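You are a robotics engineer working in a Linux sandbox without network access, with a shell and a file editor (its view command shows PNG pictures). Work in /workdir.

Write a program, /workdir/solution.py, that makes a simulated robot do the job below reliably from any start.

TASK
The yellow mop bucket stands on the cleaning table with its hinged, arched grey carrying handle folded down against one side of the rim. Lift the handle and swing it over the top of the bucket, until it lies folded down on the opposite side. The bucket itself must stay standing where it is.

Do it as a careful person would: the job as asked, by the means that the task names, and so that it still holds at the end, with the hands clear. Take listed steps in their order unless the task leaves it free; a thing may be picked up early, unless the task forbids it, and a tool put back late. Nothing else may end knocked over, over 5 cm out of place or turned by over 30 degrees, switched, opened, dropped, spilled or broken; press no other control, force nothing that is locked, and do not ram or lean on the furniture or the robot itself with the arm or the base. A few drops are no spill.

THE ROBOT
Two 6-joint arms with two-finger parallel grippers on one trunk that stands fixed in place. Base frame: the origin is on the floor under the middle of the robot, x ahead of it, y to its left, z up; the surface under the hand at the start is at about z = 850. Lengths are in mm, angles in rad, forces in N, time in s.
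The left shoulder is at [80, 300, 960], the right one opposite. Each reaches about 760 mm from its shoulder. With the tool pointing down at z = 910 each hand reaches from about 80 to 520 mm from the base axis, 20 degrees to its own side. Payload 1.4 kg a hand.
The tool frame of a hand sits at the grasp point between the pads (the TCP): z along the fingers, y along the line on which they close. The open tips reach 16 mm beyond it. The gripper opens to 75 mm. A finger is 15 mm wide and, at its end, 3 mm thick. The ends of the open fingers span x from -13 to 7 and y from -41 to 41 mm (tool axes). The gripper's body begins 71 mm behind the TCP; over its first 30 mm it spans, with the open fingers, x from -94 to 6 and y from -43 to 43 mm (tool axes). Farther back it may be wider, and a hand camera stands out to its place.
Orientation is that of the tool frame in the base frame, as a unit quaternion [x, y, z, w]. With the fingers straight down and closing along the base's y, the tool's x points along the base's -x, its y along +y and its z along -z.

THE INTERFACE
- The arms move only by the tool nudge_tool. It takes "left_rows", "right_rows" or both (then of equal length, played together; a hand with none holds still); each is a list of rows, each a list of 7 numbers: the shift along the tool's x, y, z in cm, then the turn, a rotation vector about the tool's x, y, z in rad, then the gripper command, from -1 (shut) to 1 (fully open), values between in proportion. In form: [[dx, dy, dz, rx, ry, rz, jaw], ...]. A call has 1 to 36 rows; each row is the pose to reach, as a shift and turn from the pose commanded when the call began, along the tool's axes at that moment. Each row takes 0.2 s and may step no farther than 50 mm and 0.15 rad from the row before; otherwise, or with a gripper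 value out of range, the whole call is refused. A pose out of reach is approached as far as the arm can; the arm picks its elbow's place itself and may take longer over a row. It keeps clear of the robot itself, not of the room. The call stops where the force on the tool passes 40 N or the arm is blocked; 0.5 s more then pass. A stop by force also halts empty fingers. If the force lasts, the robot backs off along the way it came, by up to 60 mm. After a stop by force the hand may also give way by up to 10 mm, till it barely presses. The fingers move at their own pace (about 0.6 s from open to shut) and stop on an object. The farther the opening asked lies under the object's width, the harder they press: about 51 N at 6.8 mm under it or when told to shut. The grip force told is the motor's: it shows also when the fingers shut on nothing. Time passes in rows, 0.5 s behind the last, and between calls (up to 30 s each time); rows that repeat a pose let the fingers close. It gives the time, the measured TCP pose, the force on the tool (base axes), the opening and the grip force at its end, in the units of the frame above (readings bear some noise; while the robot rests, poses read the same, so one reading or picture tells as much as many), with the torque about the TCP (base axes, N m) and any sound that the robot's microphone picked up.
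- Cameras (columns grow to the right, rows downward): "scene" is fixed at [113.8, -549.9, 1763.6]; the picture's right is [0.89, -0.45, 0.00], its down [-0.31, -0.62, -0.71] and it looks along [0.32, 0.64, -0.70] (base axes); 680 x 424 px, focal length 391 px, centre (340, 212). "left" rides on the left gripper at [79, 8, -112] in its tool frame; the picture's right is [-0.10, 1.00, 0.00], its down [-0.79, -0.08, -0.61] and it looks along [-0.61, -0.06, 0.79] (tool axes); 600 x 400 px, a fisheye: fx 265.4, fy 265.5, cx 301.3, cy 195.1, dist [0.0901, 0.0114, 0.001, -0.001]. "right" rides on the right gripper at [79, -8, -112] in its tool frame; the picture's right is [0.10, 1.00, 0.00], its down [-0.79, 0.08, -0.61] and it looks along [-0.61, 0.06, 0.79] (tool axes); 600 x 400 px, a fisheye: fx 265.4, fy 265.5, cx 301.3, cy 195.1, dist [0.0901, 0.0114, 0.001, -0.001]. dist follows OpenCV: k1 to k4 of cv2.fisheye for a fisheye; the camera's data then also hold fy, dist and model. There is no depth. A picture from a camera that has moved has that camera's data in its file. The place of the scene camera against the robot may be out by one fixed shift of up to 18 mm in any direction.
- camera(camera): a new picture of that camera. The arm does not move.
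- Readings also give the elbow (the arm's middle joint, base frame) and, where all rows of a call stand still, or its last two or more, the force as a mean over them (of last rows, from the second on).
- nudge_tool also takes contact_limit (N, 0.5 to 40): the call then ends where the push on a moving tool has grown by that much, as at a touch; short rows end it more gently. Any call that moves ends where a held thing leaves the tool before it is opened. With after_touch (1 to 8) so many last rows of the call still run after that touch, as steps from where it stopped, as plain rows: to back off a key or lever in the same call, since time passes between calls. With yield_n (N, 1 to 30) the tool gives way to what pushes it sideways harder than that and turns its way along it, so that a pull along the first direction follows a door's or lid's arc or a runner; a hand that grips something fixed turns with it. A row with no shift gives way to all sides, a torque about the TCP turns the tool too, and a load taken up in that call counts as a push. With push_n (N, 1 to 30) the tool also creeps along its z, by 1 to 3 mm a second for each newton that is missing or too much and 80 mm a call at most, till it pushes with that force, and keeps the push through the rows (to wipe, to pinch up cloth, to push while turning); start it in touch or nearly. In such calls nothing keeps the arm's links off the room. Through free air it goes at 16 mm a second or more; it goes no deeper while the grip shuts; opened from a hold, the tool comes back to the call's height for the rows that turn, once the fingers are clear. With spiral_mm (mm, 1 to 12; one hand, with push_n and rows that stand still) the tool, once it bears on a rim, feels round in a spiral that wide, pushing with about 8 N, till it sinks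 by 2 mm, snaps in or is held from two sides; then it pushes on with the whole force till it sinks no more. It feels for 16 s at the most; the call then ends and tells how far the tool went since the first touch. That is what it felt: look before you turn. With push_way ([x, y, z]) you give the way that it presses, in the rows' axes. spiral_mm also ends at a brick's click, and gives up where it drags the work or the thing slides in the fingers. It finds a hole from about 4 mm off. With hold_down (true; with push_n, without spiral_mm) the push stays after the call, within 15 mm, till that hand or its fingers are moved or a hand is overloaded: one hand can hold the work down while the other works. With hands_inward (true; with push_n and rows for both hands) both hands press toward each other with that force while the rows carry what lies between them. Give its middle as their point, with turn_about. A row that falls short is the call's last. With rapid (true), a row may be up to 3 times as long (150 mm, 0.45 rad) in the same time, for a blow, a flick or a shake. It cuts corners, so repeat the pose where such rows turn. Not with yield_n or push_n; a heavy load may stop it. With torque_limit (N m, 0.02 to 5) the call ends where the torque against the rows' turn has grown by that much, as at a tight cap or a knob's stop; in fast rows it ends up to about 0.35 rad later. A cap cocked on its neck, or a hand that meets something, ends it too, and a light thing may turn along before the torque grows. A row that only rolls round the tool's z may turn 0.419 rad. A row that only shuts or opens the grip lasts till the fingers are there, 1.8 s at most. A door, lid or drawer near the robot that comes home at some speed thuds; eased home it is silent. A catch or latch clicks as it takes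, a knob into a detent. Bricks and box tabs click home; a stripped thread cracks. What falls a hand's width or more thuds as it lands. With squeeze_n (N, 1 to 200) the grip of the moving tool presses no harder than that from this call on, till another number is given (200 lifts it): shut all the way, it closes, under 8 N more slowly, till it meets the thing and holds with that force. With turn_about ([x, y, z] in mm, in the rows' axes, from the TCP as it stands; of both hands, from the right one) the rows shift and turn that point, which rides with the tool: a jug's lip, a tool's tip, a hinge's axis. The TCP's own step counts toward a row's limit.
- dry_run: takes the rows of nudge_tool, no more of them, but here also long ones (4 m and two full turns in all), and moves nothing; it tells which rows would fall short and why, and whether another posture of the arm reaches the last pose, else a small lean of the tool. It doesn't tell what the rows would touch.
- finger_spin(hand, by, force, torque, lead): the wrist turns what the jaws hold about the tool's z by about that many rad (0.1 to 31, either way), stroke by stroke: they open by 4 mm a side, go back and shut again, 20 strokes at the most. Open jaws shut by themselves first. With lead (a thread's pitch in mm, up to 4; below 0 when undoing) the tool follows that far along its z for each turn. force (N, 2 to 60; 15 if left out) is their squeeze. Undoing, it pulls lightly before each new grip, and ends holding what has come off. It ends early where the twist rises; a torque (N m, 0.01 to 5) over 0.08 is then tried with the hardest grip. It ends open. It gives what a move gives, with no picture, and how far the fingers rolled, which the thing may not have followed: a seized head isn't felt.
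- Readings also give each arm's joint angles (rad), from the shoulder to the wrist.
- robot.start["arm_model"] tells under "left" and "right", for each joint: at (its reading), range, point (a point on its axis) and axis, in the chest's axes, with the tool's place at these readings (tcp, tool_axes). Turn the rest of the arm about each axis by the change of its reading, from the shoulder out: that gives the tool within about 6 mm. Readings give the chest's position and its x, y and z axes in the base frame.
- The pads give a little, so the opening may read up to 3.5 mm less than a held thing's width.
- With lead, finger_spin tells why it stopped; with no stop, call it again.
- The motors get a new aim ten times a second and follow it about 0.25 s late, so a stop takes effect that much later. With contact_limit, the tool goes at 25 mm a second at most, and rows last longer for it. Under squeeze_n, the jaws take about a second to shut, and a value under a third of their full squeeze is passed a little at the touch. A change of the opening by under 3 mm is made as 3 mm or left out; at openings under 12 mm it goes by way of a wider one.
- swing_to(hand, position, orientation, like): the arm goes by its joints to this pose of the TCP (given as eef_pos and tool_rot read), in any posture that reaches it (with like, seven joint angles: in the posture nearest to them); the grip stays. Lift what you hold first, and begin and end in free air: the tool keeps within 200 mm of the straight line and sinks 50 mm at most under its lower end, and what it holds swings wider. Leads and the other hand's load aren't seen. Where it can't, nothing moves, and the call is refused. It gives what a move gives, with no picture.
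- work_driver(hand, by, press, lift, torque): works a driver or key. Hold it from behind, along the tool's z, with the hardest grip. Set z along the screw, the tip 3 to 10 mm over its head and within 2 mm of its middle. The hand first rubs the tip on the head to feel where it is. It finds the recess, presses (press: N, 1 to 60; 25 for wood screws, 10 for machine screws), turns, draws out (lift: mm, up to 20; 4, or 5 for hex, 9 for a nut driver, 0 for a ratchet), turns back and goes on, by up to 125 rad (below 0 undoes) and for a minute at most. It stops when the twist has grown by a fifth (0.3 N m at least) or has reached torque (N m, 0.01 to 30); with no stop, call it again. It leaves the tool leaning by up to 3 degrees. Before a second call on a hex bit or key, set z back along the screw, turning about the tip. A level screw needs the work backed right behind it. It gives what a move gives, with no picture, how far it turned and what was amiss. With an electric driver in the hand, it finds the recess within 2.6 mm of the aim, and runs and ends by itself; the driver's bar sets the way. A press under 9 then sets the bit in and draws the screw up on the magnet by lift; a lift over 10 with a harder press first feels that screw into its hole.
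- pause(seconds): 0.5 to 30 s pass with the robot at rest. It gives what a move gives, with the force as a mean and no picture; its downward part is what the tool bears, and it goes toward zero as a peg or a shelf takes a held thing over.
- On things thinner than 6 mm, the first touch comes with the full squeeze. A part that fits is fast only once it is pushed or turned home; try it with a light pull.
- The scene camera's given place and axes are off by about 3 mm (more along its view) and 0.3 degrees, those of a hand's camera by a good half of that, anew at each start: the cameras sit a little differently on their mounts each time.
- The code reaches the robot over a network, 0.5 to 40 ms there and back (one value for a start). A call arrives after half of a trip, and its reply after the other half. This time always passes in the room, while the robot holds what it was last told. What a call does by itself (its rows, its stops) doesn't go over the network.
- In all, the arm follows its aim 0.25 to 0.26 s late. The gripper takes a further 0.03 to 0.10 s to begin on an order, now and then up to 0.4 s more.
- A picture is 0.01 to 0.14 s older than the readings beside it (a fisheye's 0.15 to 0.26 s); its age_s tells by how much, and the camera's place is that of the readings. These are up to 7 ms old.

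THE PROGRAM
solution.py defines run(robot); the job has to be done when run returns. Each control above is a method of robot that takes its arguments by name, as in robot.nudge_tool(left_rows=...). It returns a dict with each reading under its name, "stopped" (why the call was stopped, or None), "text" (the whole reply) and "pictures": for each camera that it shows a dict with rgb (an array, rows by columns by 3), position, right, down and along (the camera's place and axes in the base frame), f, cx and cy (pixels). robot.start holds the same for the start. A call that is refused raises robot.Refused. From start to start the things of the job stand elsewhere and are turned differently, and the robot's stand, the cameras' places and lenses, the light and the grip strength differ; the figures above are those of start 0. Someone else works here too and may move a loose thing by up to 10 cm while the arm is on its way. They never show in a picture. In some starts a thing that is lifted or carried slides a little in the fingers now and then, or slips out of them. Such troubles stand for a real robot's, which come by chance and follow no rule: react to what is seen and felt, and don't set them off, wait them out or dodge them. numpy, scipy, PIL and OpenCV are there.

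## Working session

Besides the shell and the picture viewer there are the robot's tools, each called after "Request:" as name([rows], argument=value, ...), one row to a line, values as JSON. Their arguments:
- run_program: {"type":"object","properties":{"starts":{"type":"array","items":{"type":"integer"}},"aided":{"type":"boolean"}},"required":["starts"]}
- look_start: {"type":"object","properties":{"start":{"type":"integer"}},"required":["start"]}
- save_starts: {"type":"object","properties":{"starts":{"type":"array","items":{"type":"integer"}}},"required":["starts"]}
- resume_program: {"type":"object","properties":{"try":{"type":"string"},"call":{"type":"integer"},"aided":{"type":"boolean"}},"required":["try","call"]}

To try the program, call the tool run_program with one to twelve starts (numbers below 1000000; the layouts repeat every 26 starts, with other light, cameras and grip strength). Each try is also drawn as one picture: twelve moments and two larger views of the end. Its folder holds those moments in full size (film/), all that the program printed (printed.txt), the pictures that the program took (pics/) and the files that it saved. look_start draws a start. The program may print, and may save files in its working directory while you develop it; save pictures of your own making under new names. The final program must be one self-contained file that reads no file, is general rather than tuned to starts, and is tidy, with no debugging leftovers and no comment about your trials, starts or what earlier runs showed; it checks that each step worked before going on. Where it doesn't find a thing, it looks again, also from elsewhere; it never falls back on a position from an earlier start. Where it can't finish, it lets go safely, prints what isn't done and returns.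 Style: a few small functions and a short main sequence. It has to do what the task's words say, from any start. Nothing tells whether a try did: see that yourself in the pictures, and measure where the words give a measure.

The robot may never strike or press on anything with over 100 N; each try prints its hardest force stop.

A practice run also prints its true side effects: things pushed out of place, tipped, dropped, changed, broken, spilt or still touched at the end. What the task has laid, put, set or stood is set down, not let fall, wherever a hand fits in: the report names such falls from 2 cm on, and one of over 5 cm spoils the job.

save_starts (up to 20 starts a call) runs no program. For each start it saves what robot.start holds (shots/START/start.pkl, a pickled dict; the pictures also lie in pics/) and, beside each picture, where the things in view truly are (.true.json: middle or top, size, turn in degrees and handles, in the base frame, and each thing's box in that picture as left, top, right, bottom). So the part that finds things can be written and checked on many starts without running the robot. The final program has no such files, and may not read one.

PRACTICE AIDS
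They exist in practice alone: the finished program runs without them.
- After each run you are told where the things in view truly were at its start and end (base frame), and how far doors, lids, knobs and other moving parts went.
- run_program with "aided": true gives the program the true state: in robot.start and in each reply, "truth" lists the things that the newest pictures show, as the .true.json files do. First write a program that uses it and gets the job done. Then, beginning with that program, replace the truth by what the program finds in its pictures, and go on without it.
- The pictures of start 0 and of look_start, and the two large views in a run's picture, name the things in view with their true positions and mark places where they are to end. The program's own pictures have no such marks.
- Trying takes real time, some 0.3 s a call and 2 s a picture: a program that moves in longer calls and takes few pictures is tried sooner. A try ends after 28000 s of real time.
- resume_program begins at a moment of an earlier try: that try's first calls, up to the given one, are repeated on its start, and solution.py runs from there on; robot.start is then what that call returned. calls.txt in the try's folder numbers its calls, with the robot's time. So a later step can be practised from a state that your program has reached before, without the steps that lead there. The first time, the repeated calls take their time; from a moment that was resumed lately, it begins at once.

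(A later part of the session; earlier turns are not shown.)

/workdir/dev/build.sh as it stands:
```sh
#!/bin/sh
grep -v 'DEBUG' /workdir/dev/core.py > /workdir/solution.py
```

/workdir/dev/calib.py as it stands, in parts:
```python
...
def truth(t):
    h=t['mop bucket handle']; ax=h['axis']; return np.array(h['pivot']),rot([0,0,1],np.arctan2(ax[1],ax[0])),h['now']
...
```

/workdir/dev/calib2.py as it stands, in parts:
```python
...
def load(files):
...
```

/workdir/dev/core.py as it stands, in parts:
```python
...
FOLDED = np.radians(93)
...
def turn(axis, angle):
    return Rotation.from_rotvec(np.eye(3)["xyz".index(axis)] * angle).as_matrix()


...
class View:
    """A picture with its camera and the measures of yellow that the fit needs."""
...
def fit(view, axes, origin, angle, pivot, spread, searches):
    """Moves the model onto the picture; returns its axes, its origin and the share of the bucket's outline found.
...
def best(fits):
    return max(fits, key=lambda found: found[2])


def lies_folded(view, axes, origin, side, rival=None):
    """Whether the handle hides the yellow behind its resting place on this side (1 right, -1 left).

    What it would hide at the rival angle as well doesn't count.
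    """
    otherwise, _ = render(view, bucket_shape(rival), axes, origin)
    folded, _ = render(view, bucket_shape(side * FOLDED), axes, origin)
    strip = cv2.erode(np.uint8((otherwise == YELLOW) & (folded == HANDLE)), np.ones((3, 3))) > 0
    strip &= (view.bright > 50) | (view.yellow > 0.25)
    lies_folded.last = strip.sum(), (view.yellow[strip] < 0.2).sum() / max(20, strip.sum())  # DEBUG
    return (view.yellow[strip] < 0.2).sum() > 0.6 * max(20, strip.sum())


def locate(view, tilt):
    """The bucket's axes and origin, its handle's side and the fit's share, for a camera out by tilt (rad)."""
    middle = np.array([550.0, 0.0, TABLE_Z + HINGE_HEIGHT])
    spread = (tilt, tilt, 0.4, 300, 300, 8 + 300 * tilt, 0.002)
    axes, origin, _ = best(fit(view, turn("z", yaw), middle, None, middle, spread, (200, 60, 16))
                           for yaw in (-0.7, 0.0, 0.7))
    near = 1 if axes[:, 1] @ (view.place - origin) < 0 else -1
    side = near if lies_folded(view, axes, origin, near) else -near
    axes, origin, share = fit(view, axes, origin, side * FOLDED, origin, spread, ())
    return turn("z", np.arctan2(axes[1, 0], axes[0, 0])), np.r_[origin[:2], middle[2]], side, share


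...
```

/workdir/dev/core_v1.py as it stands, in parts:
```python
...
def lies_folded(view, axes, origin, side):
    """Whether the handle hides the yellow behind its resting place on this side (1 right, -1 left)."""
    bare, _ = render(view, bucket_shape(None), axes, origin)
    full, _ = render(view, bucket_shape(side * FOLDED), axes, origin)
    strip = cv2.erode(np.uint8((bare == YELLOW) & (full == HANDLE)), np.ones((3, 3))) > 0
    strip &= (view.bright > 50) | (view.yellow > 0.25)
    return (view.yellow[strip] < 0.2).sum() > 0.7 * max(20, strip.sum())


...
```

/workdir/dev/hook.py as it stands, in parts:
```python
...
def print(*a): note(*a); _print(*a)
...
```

View /tmp/m.png

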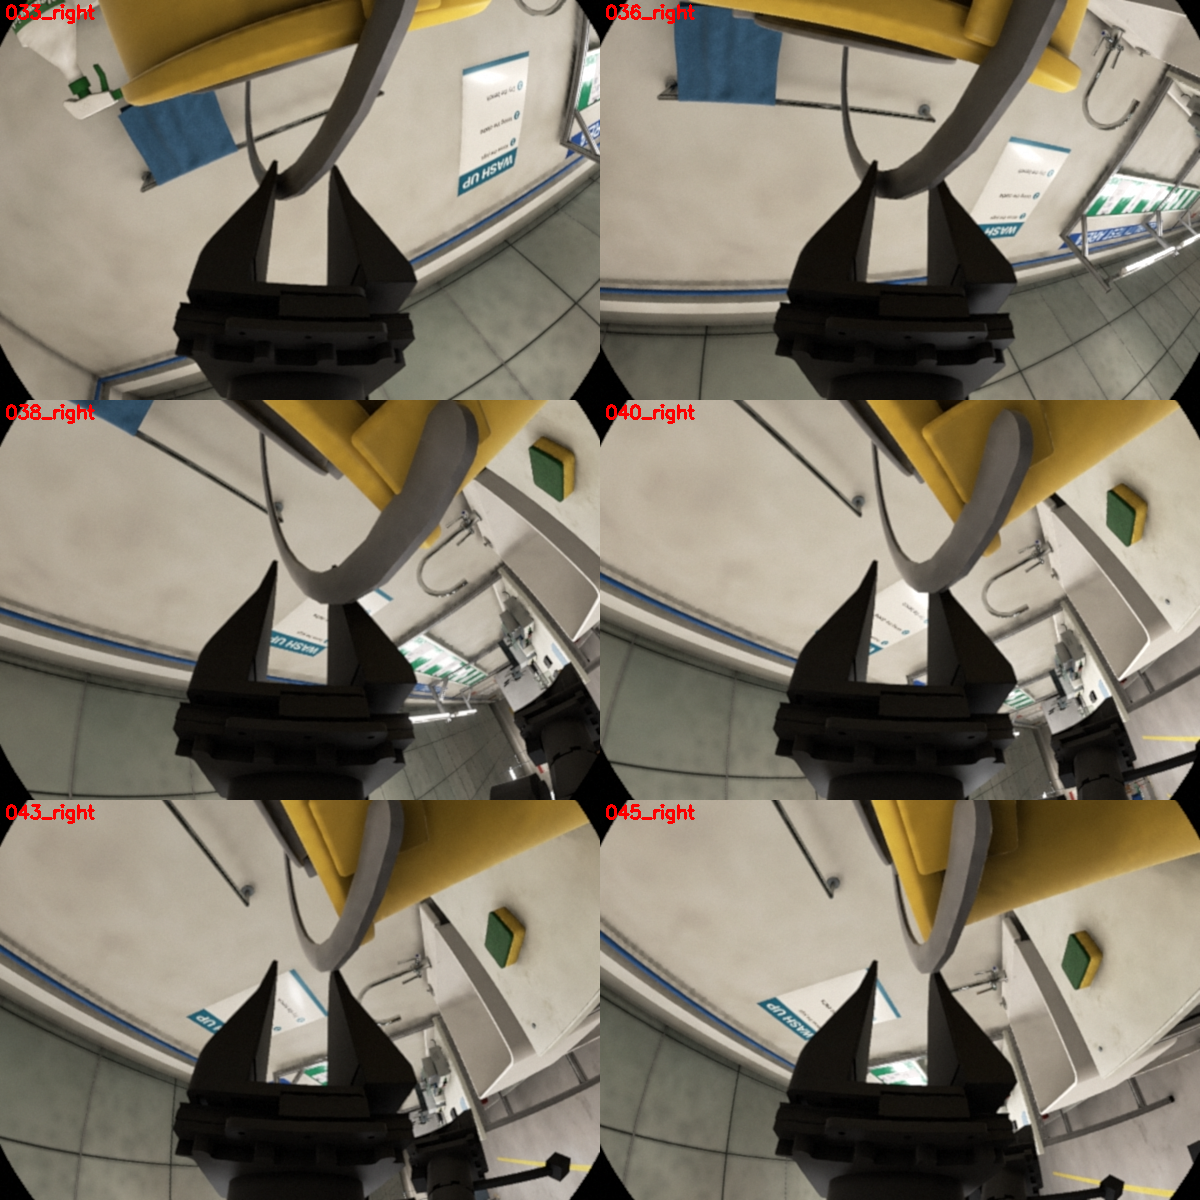

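```bash
cd /workdir/dev && python3 - <<'E'
p='core.py'
s=open(p).read()
def rep(a,b):
    global s
    assert s.count(a)==1,(a,s.count(a))
    s=s.replace(a,b)
rep("sum() > 0.6 * max(20, strip.sum())","sum() > 0.7 * max(20, strip.sum())")
rep('''    axes, origin, _ = best(fit(view, turn("z", yaw), middle, None, middle, spread, (200, 60, 16))
                           for yaw in (-0.7, 0.0, 0.7))
''','''    axes, origin, share = best(fit(view, turn("z", yaw), middle, None, middle, spread, (200, 60, 16))
                               for yaw in (-0.7, 0.0, 0.7))
''')
rep('''    axes, origin, share = fit(view, axes, origin, side * FOLDED, origin, spread, ())
''','')
open(p,'w').write(s)
E
cat > loc2.py <<'E'
import glob,json,re,sys,pickle,importlib
import numpy as np
from PIL import Image
np.set_printoptions(precision=2,suppress=True,linewidth=200)
m=importlib.import_module(sys.argv[1]); truth={}
for f in glob.glob('../shots/*/pics/*scene.true.json')+glob.glob('../shots/*/*scene.true.json'):
    n=int(re.search(r'shots/(\d+)',f).group(1)); T=json.load(open(f)); T=T if isinstance(T,list) else T.get('things',T)
    for x in T:
        if x['name']=='mop bucket handle': truth[n%26]=(np.array(x['pivot']),np.degrees(np.arctan2(x['axis'][1],x['axis'][0])))
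R=[];Hd=[]
for r in sorted(glob.glob('../runs/01[01256]_*')):
    n=int(r.split('start')[1]); fs=sorted(glob.glob(r+'/pics/*.png'))[3:]; t=truth[n%26]
    for f in fs[:3]:
        c=json.load(open(f[:-3]+'json')); c['rgb']=np.array(Image.open(f).convert('RGB'))
        if f==fs[0]:
            A,o,s,sh=m.locate(m.View(c),.005); R.append((np.linalg.norm((o-t[0])[:2]),abs(np.degrees(np.arctan2(A[1,0],A[0,0]))-t[1]),sh,s))
        elif r[8:] in ('011_start15','011_start5','011_start6') and f==fs[1] and 'scene' not in f:
            A,o,s,sh=m.locate(m.View(c),.05); print(r,f[-14:],(o-t[0]),np.degrees(np.arctan2(A[1,0],A[0,0]))-t[1],s,sh)
R=np.array(R); print(sys.argv[1],len(R),'pos',np.quantile(R[:,0],[.5,1]),'yaw',np.quantile(R[:,1],[.5,1]),'share',np.sort(R[:,2])[:6],'wrong side',(R[:,3]!=1).sum())
E
export OMP_NUM_THREADS=1; python3 loc2.py core_v2 > /tmp/a.txt & python3 loc2.py core; wait; cat /tmp/a.txt; grep -H "fault\|locate" ../runs/011_start*/notes.txt | grep -A3 "fault E"
```

```text
../runs/011_start15 s/008_left.png [ 4.34 11.3   0.  ] 0.6550650763702173 1 0.8888888888888888
../runs/011_start5 s/008_left.png [ 0.76 -6.81  0.  ] -0.3606846244483428 1 0.9157894736842105
../runs/011_start6 /011_right.png [10.71  3.55  0.  ] 0.8356457280595437 1 1.0
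core 60 pos [ 9.68 28.37] yaw [0.3  1.63] share [0.69 0.7  0.72 0.73 0.74 0.74] wrong side 0
../runs/011_start15 s/008_left.png [ 4.41 11.1   0.  ] 0.6748629941126314 1 0.9081632653061225
../runs/011_start5 s/008_left.png [ 0.74 -6.73  0.  ] -0.40844071788030867 1 0.8918918918918919
../runs/011_start6 /011_right.png [7.69 1.86 0.  ] 1.4465736121002486 1 0.9056603773584906
core_v2 60 pos [ 9.73 27.83] yaw [0.31 1.45] share [0.68 0.71 0.72 0.74 0.78 0.78] wrong side 0
../runs/011_start15/notes.txt:fault E
../runs/011_start15/notes.txt:locate [ 532.   44. 1096.] -11.0 1 0.9
../runs/011_start15/notes.txt:locate [ 536.   41. 1096.] -11.0 1 0.91
../runs/011_start18/notes.txt:fault G
--
../runs/011_start5/notes.txt:fault E
../runs/011_start5/notes.txt:locate [ 499.   34. 1096.] 9.0 1 0.8
../runs/011_start5/notes.txt:locate [ 506.   27. 1096.] 9.0 1 0.89
../runs/011_start6/notes.txt:fault F
```

```bash
cd /workdir/dev && cat core.py hook.py faults.py > ../solution.py; tail -5 hook.py; head -3 faults.py
```

```text
                    if t['name']=='mop bucket handle' and n=='camera': note('     truth #%d'%(len(log)-1),k['camera'],t['now'],t['pivot'],t['axis'][1])
                return r
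            return f
    try: _run(W())
    finally: pickle.dump(log,open('log.pkl','wb')); open('notes.txt','w').write('\n'.join(_out)+'\n')

_r0=run
def run(robot):
```

Request:
run_program(starts=[26,27,29,30,31,32,34,35,44], aided=true)

```text
start 26: the program ran to its end; ended at 81 s after 94 calls; force stops 0; side effects: none; picture: runs/018_start26/film.png
truly, at the start (base frame, mm): mop bucket handle middle [513.0, -37.0, 1091.0], turned to 93.0 degrees (shut 93.0, open -93.0); sponge middle [490.0, 450.0, 866.0]; mop bucket middle [532.0, 54.0, 995.0], turned -12.0 degrees; spray bottle middle [690.0, -200.0, 985.0], turned -90.0 degrees; water jug middle [730.0, 400.0, 922.0], turned -90.0 degrees; spray bottle trigger middle [690.0, -163.0, 1075.0], turned to -0.0 degrees (shut 0.0, open 20.0)
truly, at the end (base frame, mm): mop bucket handle middle [551.0, 145.0, 1091.0], turned to -93.0 degrees (shut 93.0, open -93.0); sponge middle [490.0, 450.0, 866.0]
truly, parts that move: mop bucket handle turns from 93 (shut) to -93 (open) degrees: 93 at the start, -93 to 93 on the way, -93 at the end; spray bottle trigger turns from 0 (shut) to 20 (open) degrees: -0 at the start, -0 to -0 on the way, -0 at the end
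fault A
locate [ 534.   31. 1096.] -12.0 1 0.8
[ 594.  -39. 1096.] 1 left 0.0
Setback: the bucket isn't where it was seen
locate [ 533.   30. 1096.] -13.0 1 0.82
[ 533.   30. 1096.] 1 left 0.0
The handle lies folded down on the other side.

start 27: the program ran to its end; ended at 89 s after 96 calls; force stops 0; side effects: none; picture: runs/018_start27/film.png
truly, at the start (base frame, mm): mop bucket handle middle [609.0, -62.0, 1091.0], turned to 93.0 degrees (shut 93.0, open -93.0); sponge middle [540.0, 400.0, 866.0]; mop bucket middle [571.0, 22.0, 995.0], turned 24.0 degrees; spray bottle middle [740.0, -250.0, 985.0], turned -90.0 degrees; water jug middle [780.0, 350.0, 922.0], turned -90.0 degrees; spray bottle trigger middle [740.0, -213.0, 1075.0], turned to -0.0 degrees (shut 0.0, open 20.0)
truly, at the end (base frame, mm): mop bucket handle middle [533.0, 106.0, 1091.0], turned to -93.0 degrees (shut 93.0, open -93.0); sponge middle [540.0, 400.0, 866.0]
truly, parts that move: mop bucket handle turns from 93 (shut) to -93 (open) degrees: 93 at the start, -93 to 93 on the way, -93 at the end; spray bottle trigger turns from 0 (shut) to 20 (open) degrees: -0 at the start, -0 to -0 on the way, -0 at the end
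fault B
locate [ 576.   17. 1096.] 24.0 1 0.78
[ 576.   17. 1096.] 1 right 0.0
REFUSED swing
Setback: the handle is no longer in its place
locate [ 576.   17. 1096.] 24.0 1 0.8
[ 576.   17. 1096.] 1 right 0.0
REFUSED swing
The handle lies folded down on the other side.

start 29: the program ran to its end; ended at 100 s after 116 calls; force stops 0; side effects: none; picture: runs/018_start29/film.png
truly, at the start (base frame, mm): mop bucket handle middle [583.0, 37.0, 1091.0], turned to 93.0 degrees (shut 93.0, open -93.0); sponge middle [540.0, 450.0, 866.0]; mop bucket middle [591.0, 129.0, 995.0], turned -5.0 degrees; spray bottle middle [740.0, -200.0, 985.0], turned -90.0 degrees; water jug middle [780.0, 400.0, 922.0], turned -90.0 degrees; spray bottle trigger middle [740.0, -163.0, 1075.0], turned to -0.0 degrees (shut 0.0, open 20.0)
truly, at the end (base frame, mm): mop bucket handle middle [599.0, 221.0, 1091.0], turned to -93.0 degrees (shut 93.0, open -93.0); sponge middle [540.0, 450.0, 866.0]
truly, parts that move: mop bucket handle turns from 93 (shut) to -93 (open) degrees: 93 at the start, -93 to 93 on the way, -93 at the end; spray bottle trigger turns from 0 (shut) to 20 (open) degrees: -0 at the start, -0 to -0 on the way, -0 at the end
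fault C
locate [ 576.  125. 1096.] -6.0 1 0.75
[ 576.  125. 1096.] 1 left 0.0
Setback: the handle isn't on the fingers
locate [ 577.  125. 1096.] -5.0 1 0.77
[ 577.  125. 1096.] 1 left 0.0
The handle lies folded down on the other side.

start 30: the program ran to its end; ended at 94 s after 106 calls; force stops 0; side effects: none; picture: runs/018_start30/film.png
truly, at the start (base frame, mm): mop bucket handle middle [541.0, -14.0, 1091.0], turned to 93.0 degrees (shut 93.0, open -93.0); sponge middle [490.0, 450.0, 866.0]; mop bucket middle [519.0, 76.0, 995.0], turned 14.0 degrees; spray bottle middle [690.0, -200.0, 985.0], turned -90.0 degrees; water jug middle [730.0, 400.0, 922.0], turned -90.0 degrees; spray bottle trigger middle [690.0, -163.0, 1075.0], turned to -0.0 degrees (shut 0.0, open 20.0)
truly, at the end (base frame, mm): mop bucket handle middle [492.0, 159.0, 1091.0], turned to -93.0 degrees (shut 93.0, open -93.0); sponge middle [490.0, 450.0, 866.0]
truly, parts that move: mop bucket handle turns from 93 (shut) to -93 (open) degrees: 93 at the start, -93 to 93 on the way, -93 at the end; spray bottle trigger turns from 0 (shut) to 20 (open) degrees: -0 at the start, -0 to -0 on the way, -0 at the end
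fault D
locate [ 503.   53. 1096.] 14.0 1 0.72
[ 503.   53. 1096.] 1 right 0.0
REFUSED swing
SNAG
SNAG
The handle lies folded down on the other side.

start 31: the program ran to its end; ended at 86 s after 95 calls; force stops 0; side effects: none; picture: runs/018_start31/film.png
truly, at the start (base frame, mm): mop bucket handle middle [520.0, -58.0, 1091.0], turned to 93.0 degrees (shut 93.0, open -93.0); sponge middle [490.0, 450.0, 866.0]; mop bucket middle [505.0, 34.0, 995.0], turned 9.0 degrees; spray bottle middle [690.0, -200.0, 985.0], turned -90.0 degrees; water jug middle [730.0, 400.0, 922.0], turned -90.0 degrees; spray bottle trigger middle [690.0, -163.0, 1075.0], turned to -0.0 degrees (shut 0.0, open 20.0)
truly, at the end (base frame, mm): mop bucket handle middle [491.0, 126.0, 1091.0], turned to -93.0 degrees (shut 93.0, open -93.0); sponge middle [490.0, 450.0, 866.0]
truly, parts that move: mop bucket handle turns from 93 (shut) to -93 (open) degrees: 93 at the start, -93 to 93 on the way, -93 at the end; spray bottle trigger turns from 0 (shut) to 20 (open) degrees: -0 at the start, -0 to -0 on the way, -0 at the end
fault E
locate [ 503.   19. 1096.] 9.0 1 0.92
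locate [ 506.   27. 1096.] 9.0 1 0.87
[ 506.   27. 1096.] 1 right 0.0
REFUSED swing
The handle lies folded down on the other side.

start 32: the program ran to its end; ended at 84 s after 92 calls; force stops 0; side effects: none; picture: runs/018_start32/film.png
truly, at the start (base frame, mm): mop bucket handle middle [538.0, 42.0, 1091.0], turned to 93.0 degrees (shut 93.0, open -93.0); sponge middle [490.0, 450.0, 866.0]; mop bucket middle [529.0, 134.0, 995.0], turned 6.0 degrees; spray bottle middle [690.0, -200.0, 985.0], turned -90.0 degrees; spray bottle trigger middle [690.0, -163.0, 1075.0], turned to -0.0 degrees (shut 0.0, open 20.0); water jug middle [730.0, 400.0, 922.0], turned -90.0 degrees
truly, at the end (base frame, mm): mop bucket handle middle [520.0, 226.0, 1091.0], turned to -93.0 degrees (shut 93.0, open -93.0); sponge middle [490.0, 450.0, 866.0]; mop bucket middle [529.0, 134.0, 995.0], turned 6.0 degrees
truly, parts that move: mop bucket handle turns from 93 (shut) to -93 (open) degrees: 93 at the start, -93 to 93 on the way, -93 at the end; spray bottle trigger turns from 0 (shut) to 20 (open) degrees: -0 at the start, -0 to -0 on the way, -0 at the end
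fault F
locate [ 522.  132. 1096.] 5.0 1 0.9
[ 522.  132. 1096.] -1 right 8.0
REFUSED swing
The handle lies folded down on the other side.

start 34: the program ran to its end; ended at 136 s after 150 calls; force stops 0; side effects: none; picture: runs/018_start34/film.png
truly, at the start (base frame, mm): mop bucket handle middle [614.0, -54.0, 1091.0], turned to 93.0 degrees (shut 93.0, open -93.0); sponge middle [540.0, 400.0, 866.0]; spray bottle middle [740.0, -250.0, 985.0], turned -90.0 degrees; mop bucket middle [615.0, 39.0, 995.0], turned -1.0 degrees; water jug middle [780.0, 350.0, 922.0], turned -90.0 degrees; spray bottle trigger middle [740.0, -213.0, 1075.0], turned to -0.0 degrees (shut 0.0, open 20.0)
truly, at the end (base frame, mm): mop bucket handle middle [617.0, 131.0, 1091.0], turned to -93.0 degrees (shut 93.0, open -93.0); sponge middle [540.0, 400.0, 866.0]
truly, parts that move: mop bucket handle turns from 93 (shut) to -93 (open) degrees: 93 at the start, -93 to 93 on the way, -93 at the end; spray bottle trigger turns from 0 (shut) to 20 (open) degrees: -0 at the start, -0 to -0 on the way, -0 at the end
fault H
locate [ 606.   36. 1096.] -1.0 1 0.74
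[ 606.   36. 1096.] 1 left 0.0
SNAG
Setback: injected
locate [ 606.   35. 1096.] -1.0 1 0.72
[ 606.   35. 1096.] 1 left 0.0
The handle lies folded down on the other side.

start 35: the program ran to its end; ended at 71 s after 75 calls; force stops 0; side effects: none; picture: runs/018_start35/film.png
truly, at the start (base frame, mm): mop bucket handle middle [581.0, -46.0, 1091.0], turned to 93.0 degrees (shut 93.0, open -93.0); sponge middle [540.0, 450.0, 866.0]; mop bucket middle [584.0, 47.0, 995.0], turned -2.0 degrees; spray bottle middle [740.0, -200.0, 985.0], turned -90.0 degrees; water jug middle [780.0, 400.0, 922.0], turned -90.0 degrees; spray bottle trigger middle [740.0, -163.0, 1075.0], turned to -0.0 degrees (shut 0.0, open 20.0)
truly, at the end (base frame, mm): mop bucket handle middle [587.0, 140.0, 1091.0], turned to -93.0 degrees (shut 93.0, open -93.0); sponge middle [540.0, 450.0, 866.0]
truly, parts that move: mop bucket handle turns from 93 (shut) to -93 (open) degrees: 93 at the start, -93 to 93 on the way, -93 at the end; spray bottle trigger turns from 0 (shut) to 20 (open) degrees: -0 at the start, -0 to -0 on the way, -0 at the end
fault I
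locate [ 586.   62. 1096.] -2.0 1 0.95
[ 586.   62. 1096.] 1 left 0.0
Setback: the handle isn't on the fingers
locate [ 586.   63. 1096.] -1.0 -1 0.84
[ 586.   63. 1096.] -1 left 0.0
REFUSED swing
The handle lies folded down on the other side.

start 44: the program ran to its end; ended at 98 s after 88 calls; force stops 0; side effects: none; picture: runs/018_start44/film.png
truly, at the start (base frame, mm): mop bucket handle middle [490.0, -4.0, 1091.0], turned to 93.0 degrees (shut 93.0, open -93.0); sponge middle [490.0, 450.0, 866.0]; mop bucket middle [487.0, 89.0, 995.0], turned 2.0 degrees; spray bottle middle [690.0, -200.0, 985.0], turned -90.0 degrees; water jug middle [730.0, 400.0, 922.0], turned -90.0 degrees; spray bottle trigger middle [690.0, -163.0, 1075.0], turned to -0.0 degrees (shut 0.0, open 20.0)
truly, at the end (base frame, mm): mop bucket handle middle [484.0, 182.0, 1091.0], turned to -93.0 degrees (shut 93.0, open -93.0); sponge middle [490.0, 450.0, 866.0]
truly, parts that move: mop bucket handle turns from 93 (shut) to -93 (open) degrees: 93 at the start, -93 to 93 on the way, -93 at the end; spray bottle trigger turns from 0 (shut) to 20 (open) degrees: -0 at the start, -0 to -0 on the way, -0 at the end
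fault G
locate [ 475.   96. 1096.] 2.0 1 0.88
[ 475.   96. 1096.] 1 right 16.0
The handle lies folded down on the other side.
```

```bash
cd /workdir && sh dev/build.sh; grep -n -B32 -A14 SNAG runs/018_start34/notes.txt | cut -c1-150
```

```text
33-  arc   70 lag [-0.1 -0.7  1.3]
34-  arc   66 lag [-1.5 -1.1  0.7]
35-     truth #31 left 73.4 [615.0, 39.0, 1096.0] -0.01
36-  look   74 share 0.88 0.87 shift [1.3 2.8 0.4] tip [-160.3  -77.    32.9] ang 67 clr 9.0 rot [4.9 0.5 0.5]
37-     folded? 1.0 False 2506 0.02
38-  arc   62 lag [-1.9 -2.4  1.1]
39-  arc   58 lag [ 0.2 -1.3  0.1]
40-     truth #34 left 65.1 [615.0, 39.0, 1096.0] -0.01
41-  look   66 share 0.97 0.95 shift [ 2.3  1.3 -0.3] tip [-159.5  -70.4   43. ] ang 59 clr 7.6 rot [5.  0.8 0.7]
42-     folded? 1.0 False 2756 0.02
43-  arc   54 lag [0.1 0.8 0.7]
44-  arc   49 lag [ 0.3  2.6 -0.4]
45-  arc   43 lag [ 0.3  0.2 -2.4]
46-  arc   40 lag [0.4 0.7 2.5]
47-     truth #39 left 44.3 [615.0, 39.0, 1096.0] -0.01
48-  look   47 share 0.93 0.93 shift [ 0.2  0.6 -0.5] tip [-134.6  -51.4   64.2] ang 39 clr -9.7 rot [5.  1.1 0.3]
49-  arc   43 lag [2.  3.3 9.8]
50-  arc   42 lag [-0.8  0.6  2.1]
51-  arc   45 lag [-0.1  1.6  4.6]
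52-  arc   47 lag [-1.3 -1.3 -0.2]
53-  arc   52 lag [ 0.5 -0.4 -2.2]
54-  arc   58 lag [0.5 0.7 0.6]
55-  arc   62 lag [0.3 0.3 0.6]
56-  arc   66 lag [-0.2 -0.3 -0.1]
57-  arc   71 lag [-0.7 -0.2  2.1]
58-  arc   74 lag [ 0.5 -0.4 -2.5]
59-  arc   80 lag [-0.5  0.5 -0.5]
60-  arc   85 lag [-0.4  0.8  0.2]
61-  arc   89 lag [-0.4  0.6  4.9]
62-  arc   90 lag [0.5 0.5 6. ]
63-  arc   91 lag [-0.5  0.2  5.9]
64-  arc   91 lag [-0.2  0.2  6. ]
65:SNAG
66-  arc   90 lag [-1.3  0.8 -0.5]
67-  arc   93 lag [-0.  -0.2 -1.9]
68-Setback: injected
69-     truth #63 scene 93.0 [615.0, 39.0, 1096.0] -0.02
70-     folded? 1 True 780 1.00
71-locate [ 606.   35. 1096.] -1.0 1 0.72
72-[ 606.   35. 1096.] 1 left 0.0
73-     truth #66 left 93.0 [615.0, 39.0, 1096.0] -0.02
74-  look   93 share 0.25 0.87 shift [17.3  3.5  7.4] tip [-227.7  -81.2  121.1] ang 34 clr 98.8 rot [ 4.9 -0.3  0.6]
75-     folded? 1 True 2017 0.99
76-     truth #69 left 93.0 [615.0, 39.0, 1096.0] -0.02
77-  look   93 share 0.98 0.98 shift [ 1.5 -4.9 -5.2] tip [-212.8  -75.4   62.3] ang 50 clr 57.8 rot [5.  0.3 0.9]
78-     folded? 1 True 2105 0.95
79-     truth #71 left 93.0 [615.0, 39.0, 1096.0] -0.02
```

```bash
cd /workdir && sh dev/build.sh; awk 'length>120' solution.py; grep -n "DEBUG\|print" solution.py; cp solution.py dev/final_v3.py; md5sum solution.py; diff dev/final_v2.py solution.py
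```

```text
495:            print("The handle lies folded down on the other side.")
498:            print("Setback:", trouble)
499:    print("Not done: the handle wasn't seen lying folded down on the other side.")
205f8f7e24d1ab99729d23f047acfaf3  solution.py
29a30
> SURE_FIT = 0.85             # below this share, a fit is run once more from where it ended
173c174,175
<     for step, reach in enumerate([*searches, 20, 14, 10, 8, 6, 4, 4, 3, 3]):
---
>     coarse = [*searches, 40, 28] if searches else []
>     for step, reach in enumerate([*coarse, 20, 14, 10, 8, 6, 4, 4, 3, 3]):
184c186
<             counted = ~hidden & (labels != HANDLE)
---
>             counted = ~hidden & (labels == YELLOW)
198a201,204
> def best(fits):
>     return max(fits, key=lambda found: found[2])
> 
> 
208c214
<     return (view.yellow[strip] < 0.2).sum() > 0.6 * max(20, strip.sum())
---
>     return (view.yellow[strip] < 0.2).sum() > 0.7 * max(20, strip.sum())
215,217c221,222
<     fits = [fit(view, turn("z", yaw), middle, None, middle, spread, (200, 60, 16))
<             for yaw in (-0.7, 0.0, 0.7)]
<     axes, origin, _ = max(fits, key=lambda f: f[2])
---
>     axes, origin, share = best(fit(view, turn("z", yaw), middle, None, middle, spread, (200, 60, 16))
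>                                for yaw in (-0.7, 0.0, 0.7))
220d224
<     axes, origin, share = fit(view, axes, origin, side * FOLDED, origin, spread, ())
382c386,388
<         axes, seen, share = max(fits, key=lambda f: f[2])
---
>         axes, seen, share = best(fits)
>         if share < SURE_FIT:
>             axes, seen, share = best([*fits, fit(view, axes, seen, angle, tip, spread, (16,))])
391,392c397,398
<         """Whether the handle lies folded on this side; the bucket has to be where it is expected."""
<         sight = self.look(side * FOLDED, leeway)
---
>         """Whether the handle lies folded on this side; the bucket has to be about where it is expected."""
>         sight = self.look(side * FOLDED, leeway) or self.look(side * FOLDED, 2 * leeway)
445c451
<                 sight = self.look(borne, 30)
---
>                 sight = self.look(borne, 32)
482,483c488
<                 first_side = first_side or side
<                 if side == first_side:
---
>                 if first_side in (None, side):
484a490
>                     first_side = side
```

Request:
run_program(starts=[74,75,76,77,78,79,80,81,82,83,84,85])

```text
start 74: the program ran to its end; ended at 81 s after 89 calls; force stops 0; side effects: none; picture: runs/019_start74/film.png
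truly, at the start (base frame, mm): mop bucket handle middle [550.0, -30.0, 1091.0], turned to 93.0 degrees (shut 93.0, open -93.0); sponge middle [540.0, 400.0, 866.0]; mop bucket middle [524.0, 59.0, 995.0], turned 16.0 degrees; spray bottle middle [740.0, -250.0, 985.0], turned -90.0 degrees; water jug middle [780.0, 350.0, 922.0], turned -90.0 degrees; spray bottle trigger middle [740.0, -213.0, 1075.0], turned to -0.0 degrees (shut 0.0, open 20.0)
truly, at the end (base frame, mm): mop bucket handle middle [498.0, 148.0, 1091.0], turned to -93.0 degrees (shut 93.0, open -93.0); sponge middle [540.0, 400.0, 866.0]
truly, parts that move: mop bucket handle turns from 93 (shut) to -93 (open) degrees: 93 at the start, -93 to 93 on the way, -93 at the end; spray bottle trigger turns from 0 (shut) to 20 (open) degrees: -0 at the start, -0 to -0 on the way, -0 at the end
The handle lies folded down on the other side.

start 75: the program ran to its end; ended at 70 s after 81 calls; force stops 0; side effects: none; picture: runs/019_start75/film.png
truly, at the start (base frame, mm): mop bucket handle middle [528.0, 42.0, 1091.0], turned to 93.0 degrees (shut 93.0, open -93.0); sponge middle [540.0, 450.0, 866.0]; mop bucket middle [533.0, 135.0, 995.0], turned -3.0 degrees; spray bottle middle [740.0, -200.0, 985.0], turned -90.0 degrees; spray bottle trigger middle [740.0, -163.0, 1075.0], turned to -0.0 degrees (shut 0.0, open 20.0)
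truly, at the end (base frame, mm): mop bucket handle middle [538.0, 227.0, 1091.0], turned to -93.0 degrees (shut 93.0, open -93.0); sponge middle [540.0, 450.0, 866.0]
truly, parts that move: mop bucket handle turns from 93 (shut) to -93 (open) degrees: 93 at the start, -93 to 93 on the way, -93 at the end; spray bottle trigger turns from 0 (shut) to 20 (open) degrees: -0 at the start, -0 to -0 on the way, -0 at the end
The handle lies folded down on the other side.

start 76: the program ran to its end; ended at 72 s after 83 calls; force stops 0; side effects: none; picture: runs/019_start76/film.png
truly, at the start (base frame, mm): mop bucket handle middle [497.0, -89.0, 1091.0], turned to 93.0 degrees (shut 93.0, open -93.0); sponge middle [490.0, 400.0, 866.0]; spray bottle middle [690.0, -250.0, 985.0], turned -90.0 degrees; mop bucket middle [502.0, 4.0, 995.0], turned -3.0 degrees; water jug middle [730.0, 350.0, 922.0], turned -90.0 degrees; spray bottle trigger middle [690.0, -213.0, 1075.0], turned to -0.0 degrees (shut 0.0, open 20.0)
truly, at the end (base frame, mm): mop bucket handle middle [507.0, 96.0, 1091.0], turned to -93.0 degrees (shut 93.0, open -93.0); sponge middle [490.0, 400.0, 866.0]
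truly, parts that move: mop bucket handle turns from 93 (shut) to -93 (open) degrees: 93 at the start, -93 to 93 on the way, -93 at the end; spray bottle trigger turns from 0 (shut) to 20 (open) degrees: -0 at the start, -0 to -0 on the way, -0 at the end
The handle lies folded down on the other side.

start 77: the program ran to its end; ended at 114 s after 131 calls; force stops 0; side effects: none; picture: runs/019_start77/film.png
truly, at the start (base frame, mm): mop bucket handle middle [599.0, -21.0, 1091.0], turned to 93.0 degrees (shut 93.0, open -93.0); sponge middle [490.0, 500.0, 866.0]; mop bucket middle [593.0, 71.0, 995.0], turned 4.0 degrees; spray bottle middle [690.0, -150.0, 985.0], turned -90.0 degrees; water jug middle [730.0, 450.0, 922.0], turned -90.0 degrees; spray bottle trigger middle [690.0, -113.0, 1075.0], turned to -0.0 degrees (shut 0.0, open 20.0)
truly, at the end (base frame, mm): mop bucket handle middle [587.0, 164.0, 1091.0], turned to -93.0 degrees (shut 93.0, open -93.0); sponge middle [490.0, 500.0, 866.0]
truly, parts that move: mop bucket handle turns from 93 (shut) to -93 (open) degrees: 93 at the start, -93 to 93 on the way, -93 at the end; spray bottle trigger turns from 0 (shut) to 20 (open) degrees: -0 at the start, -0 to -0 on the way, -0 at the end
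Setback: the handle isn't on the fingers
The handle lies folded down on the other side.

start 78: the program ran to its end; ended at 79 s after 90 calls; force stops 0; side effects: none; picture: runs/019_start78/film.png
truly, at the start (base frame, mm): mop bucket handle middle [513.0, -37.0, 1091.0], turned to 93.0 degrees (shut 93.0, open -93.0); sponge middle [490.0, 450.0, 866.0]; mop bucket middle [532.0, 54.0, 995.0], turned -12.0 degrees; spray bottle middle [690.0, -200.0, 985.0], turned -90.0 degrees; water jug middle [730.0, 400.0, 922.0], turned -90.0 degrees; spray bottle trigger middle [690.0, -163.0, 1075.0], turned to -0.0 degrees (shut 0.0, open 20.0)
truly, at the end (base frame, mm): mop bucket handle middle [551.0, 145.0, 1091.0], turned to -93.0 degrees (shut 93.0, open -93.0); sponge middle [490.0, 450.0, 866.0]
truly, parts that move: mop bucket handle turns from 93 (shut) to -93 (open) degrees: 93 at the start, -93 to 93 on the way, -93 at the end; spray bottle trigger turns from 0 (shut) to 20 (open) degrees: -0 at the start, -0 to -0 on the way, -0 at the end
The handle lies folded down on the other side.

start 79: the program ran to its end; ended at 75 s after 85 calls; force stops 0; side effects: none; picture: runs/019_start79/film.png
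truly, at the start (base frame, mm): mop bucket handle middle [609.0, -62.0, 1091.0], turned to 93.0 degrees (shut 93.0, open -93.0); sponge middle [540.0, 400.0, 866.0]; mop bucket middle [571.0, 22.0, 995.0], turned 24.0 degrees; spray bottle middle [740.0, -250.0, 985.0], turned -90.0 degrees; water jug middle [780.0, 350.0, 922.0], turned -90.0 degrees; spray bottle trigger middle [740.0, -213.0, 1075.0], turned to -0.0 degrees (shut 0.0, open 20.0)
truly, at the end (base frame, mm): mop bucket handle middle [533.0, 106.0, 1091.0], turned to -93.0 degrees (shut 93.0, open -93.0); sponge middle [540.0, 400.0, 866.0]
truly, parts that move: mop bucket handle turns from 93 (shut) to -93 (open) degrees: 93 at the start, -93 to 93 on the way, -93 at the end; spray bottle trigger turns from 0 (shut) to 20 (open) degrees: -0 at the start, -0 to -0 on the way, -0 at the end
The handle lies folded down on the other side.

start 80: the program ran to its end; ended at 72 s after 84 calls; force stops 0; side effects: none; picture: runs/019_start80/film.png
truly, at the start (base frame, mm): mop bucket handle middle [556.0, 20.0, 1091.0], turned to 93.0 degrees (shut 93.0, open -93.0); sponge middle [490.0, 500.0, 866.0]; mop bucket middle [570.0, 112.0, 995.0], turned -9.0 degrees; spray bottle middle [690.0, -150.0, 985.0], turned -90.0 degrees; water jug middle [730.0, 450.0, 922.0], turned -90.0 degrees; spray bottle trigger middle [690.0, -113.0, 1075.0], turned to -0.0 degrees (shut 0.0, open 20.0)
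truly, at the end (base frame, mm): mop bucket handle middle [584.0, 204.0, 1091.0], turned to -93.0 degrees (shut 93.0, open -93.0); sponge middle [490.0, 500.0, 866.0]
truly, parts that move: mop bucket handle turns from 93 (shut) to -93 (open) degrees: 93 at the start, -93 to 93 on the way, -93 at the end; spray bottle trigger turns from 0 (shut) to 20 (open) degrees: -0 at the start, -0 to -0 on the way, -0 at the end
The handle lies folded down on the other side.

start 81: the program ran to its end; ended at 70 s after 81 calls; force stops 0; side effects: none; picture: runs/019_start81/film.png
truly, at the start (base frame, mm): mop bucket handle middle [583.0, 37.0, 1091.0], turned to 93.0 degrees (shut 93.0, open -93.0); sponge middle [540.0, 450.0, 866.0]; mop bucket middle [591.0, 129.0, 995.0], turned -5.0 degrees; spray bottle middle [740.0, -200.0, 985.0], turned -90.0 degrees; water jug middle [780.0, 400.0, 922.0], turned -90.0 degrees; spray bottle trigger middle [740.0, -163.0, 1075.0], turned to -0.0 degrees (shut 0.0, open 20.0)
truly, at the end (base frame, mm): mop bucket handle middle [598.0, 221.0, 1091.0], turned to -93.0 degrees (shut 93.0, open -93.0); sponge middle [540.0, 450.0, 866.0]
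truly, parts that move: mop bucket handle turns from 93 (shut) to -93 (open) degrees: 93 at the start, -93 to 93 on the way, -93 at the end; spray bottle trigger turns from 0 (shut) to 20 (open) degrees: -0 at the start, -0 to -0 on the way, -0 at the end
The handle lies folded down on the other side.

start 82: the program ran to its end; ended at 82 s after 94 calls; force stops 0; side effects: none; picture: runs/019_start82/film.png
truly, at the start (base frame, mm): mop bucket handle middle [541.0, -14.0, 1091.0], turned to 93.0 degrees (shut 93.0, open -93.0); sponge middle [490.0, 450.0, 866.0]; mop bucket middle [519.0, 76.0, 995.0], turned 14.0 degrees; spray bottle middle [690.0, -200.0, 985.0], turned -90.0 degrees; water jug middle [730.0, 400.0, 922.0], turned -90.0 degrees; spray bottle trigger middle [690.0, -163.0, 1075.0], turned to -0.0 degrees (shut 0.0, open 20.0)
truly, at the end (base frame, mm): mop bucket handle middle [498.0, 167.0, 1091.0], turned to -93.0 degrees (shut 93.0, open -93.0); sponge middle [490.0, 450.0, 866.0]
truly, parts that move: mop bucket handle turns from 93 (shut) to -93 (open) degrees: 93 at the start, -93 to 93 on the way, -93 at the end; spray bottle trigger turns from 0 (shut) to 20 (open) degrees: -0 at the start, -0 to -0 on the way, -0 at the end
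The handle lies folded down on the other side.

start 83: the program ran to its end; ended at 76 s after 86 calls; force stops 0; side effects: none; picture: runs/019_start83/film.png
truly, at the start (base frame, mm): mop bucket handle middle [520.0, -58.0, 1091.0], turned to 93.0 degrees (shut 93.0, open -93.0); sponge middle [490.0, 450.0, 866.0]; mop bucket middle [505.0, 34.0, 995.0], turned 9.0 degrees; spray bottle middle [690.0, -200.0, 985.0], turned -90.0 degrees; water jug middle [730.0, 400.0, 922.0], turned -90.0 degrees; spray bottle trigger middle [690.0, -163.0, 1075.0], turned to -0.0 degrees (shut 0.0, open 20.0)
truly, at the end (base frame, mm): mop bucket handle middle [490.0, 126.0, 1091.0], turned to -93.0 degrees (shut 93.0, open -93.0); sponge middle [490.0, 450.0, 866.0]
truly, parts that move: mop bucket handle turns from 93 (shut) to -93 (open) degrees: 93 at the start, -93 to 93 on the way, -93 at the end; spray bottle trigger turns from 0 (shut) to 20 (open) degrees: -0 at the start, -0 to -0 on the way, -0 at the end
The handle lies folded down on the other side.

start 84: the program ran to its end; ended at 80 s after 91 calls; force stops 0; side effects: none; picture: runs/019_start84/film.png
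truly, at the start (base frame, mm): mop bucket handle middle [538.0, 42.0, 1091.0], turned to 93.0 degrees (shut 93.0, open -93.0); sponge middle [490.0, 450.0, 866.0]; mop bucket middle [529.0, 134.0, 995.0], turned 6.0 degrees; spray bottle middle [690.0, -200.0, 985.0], turned -90.0 degrees; spray bottle trigger middle [690.0, -163.0, 1075.0], turned to -0.0 degrees (shut 0.0, open 20.0); water jug middle [730.0, 400.0, 922.0], turned -90.0 degrees
truly, at the end (base frame, mm): mop bucket handle middle [520.0, 226.0, 1091.0], turned to -93.0 degrees (shut 93.0, open -93.0); sponge middle [490.0, 450.0, 866.0]; mop bucket middle [529.0, 134.0, 995.0], turned 6.0 degrees
truly, parts that move: mop bucket handle turns from 93 (shut) to -93 (open) degrees: 93 at the start, -93 to 93 on the way, -93 at the end; spray bottle trigger turns from 0 (shut) to 20 (open) degrees: -0 at the start, -0 to -0 on the way, -0 at the end
The handle lies folded down on the other side.

start 85: the program ran to its end; ended at 76 s after 89 calls; force stops 0; side effects: none; picture: runs/019_start85/film.png
truly, at the start (base frame, mm): mop bucket handle middle [545.0, 50.0, 1091.0], turned to 93.0 degrees (shut 93.0, open -93.0); sponge middle [490.0, 500.0, 866.0]; mop bucket middle [526.0, 141.0, 995.0], turned 12.0 degrees; spray bottle middle [690.0, -150.0, 985.0], turned -90.0 degrees; spray bottle trigger middle [690.0, -113.0, 1075.0], turned to -0.0 degrees (shut 0.0, open 20.0)
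truly, at the end (base frame, mm): mop bucket handle middle [507.0, 232.0, 1091.0], turned to -93.0 degrees (shut 93.0, open -93.0); sponge middle [490.0, 500.0, 866.0]; mop bucket middle [526.0, 141.0, 995.0], turned 12.0 degrees
truly, parts that move: mop bucket handle turns from 93 (shut) to -93 (open) degrees: 93 at the start, -93 to 93 on the way, -93 at the end; spray bottle trigger turns from 0 (shut) to 20 (open) degrees: -0 at the start, -0 to -0 on the way, -0 at the end
The handle lies folded down on the other side.
```

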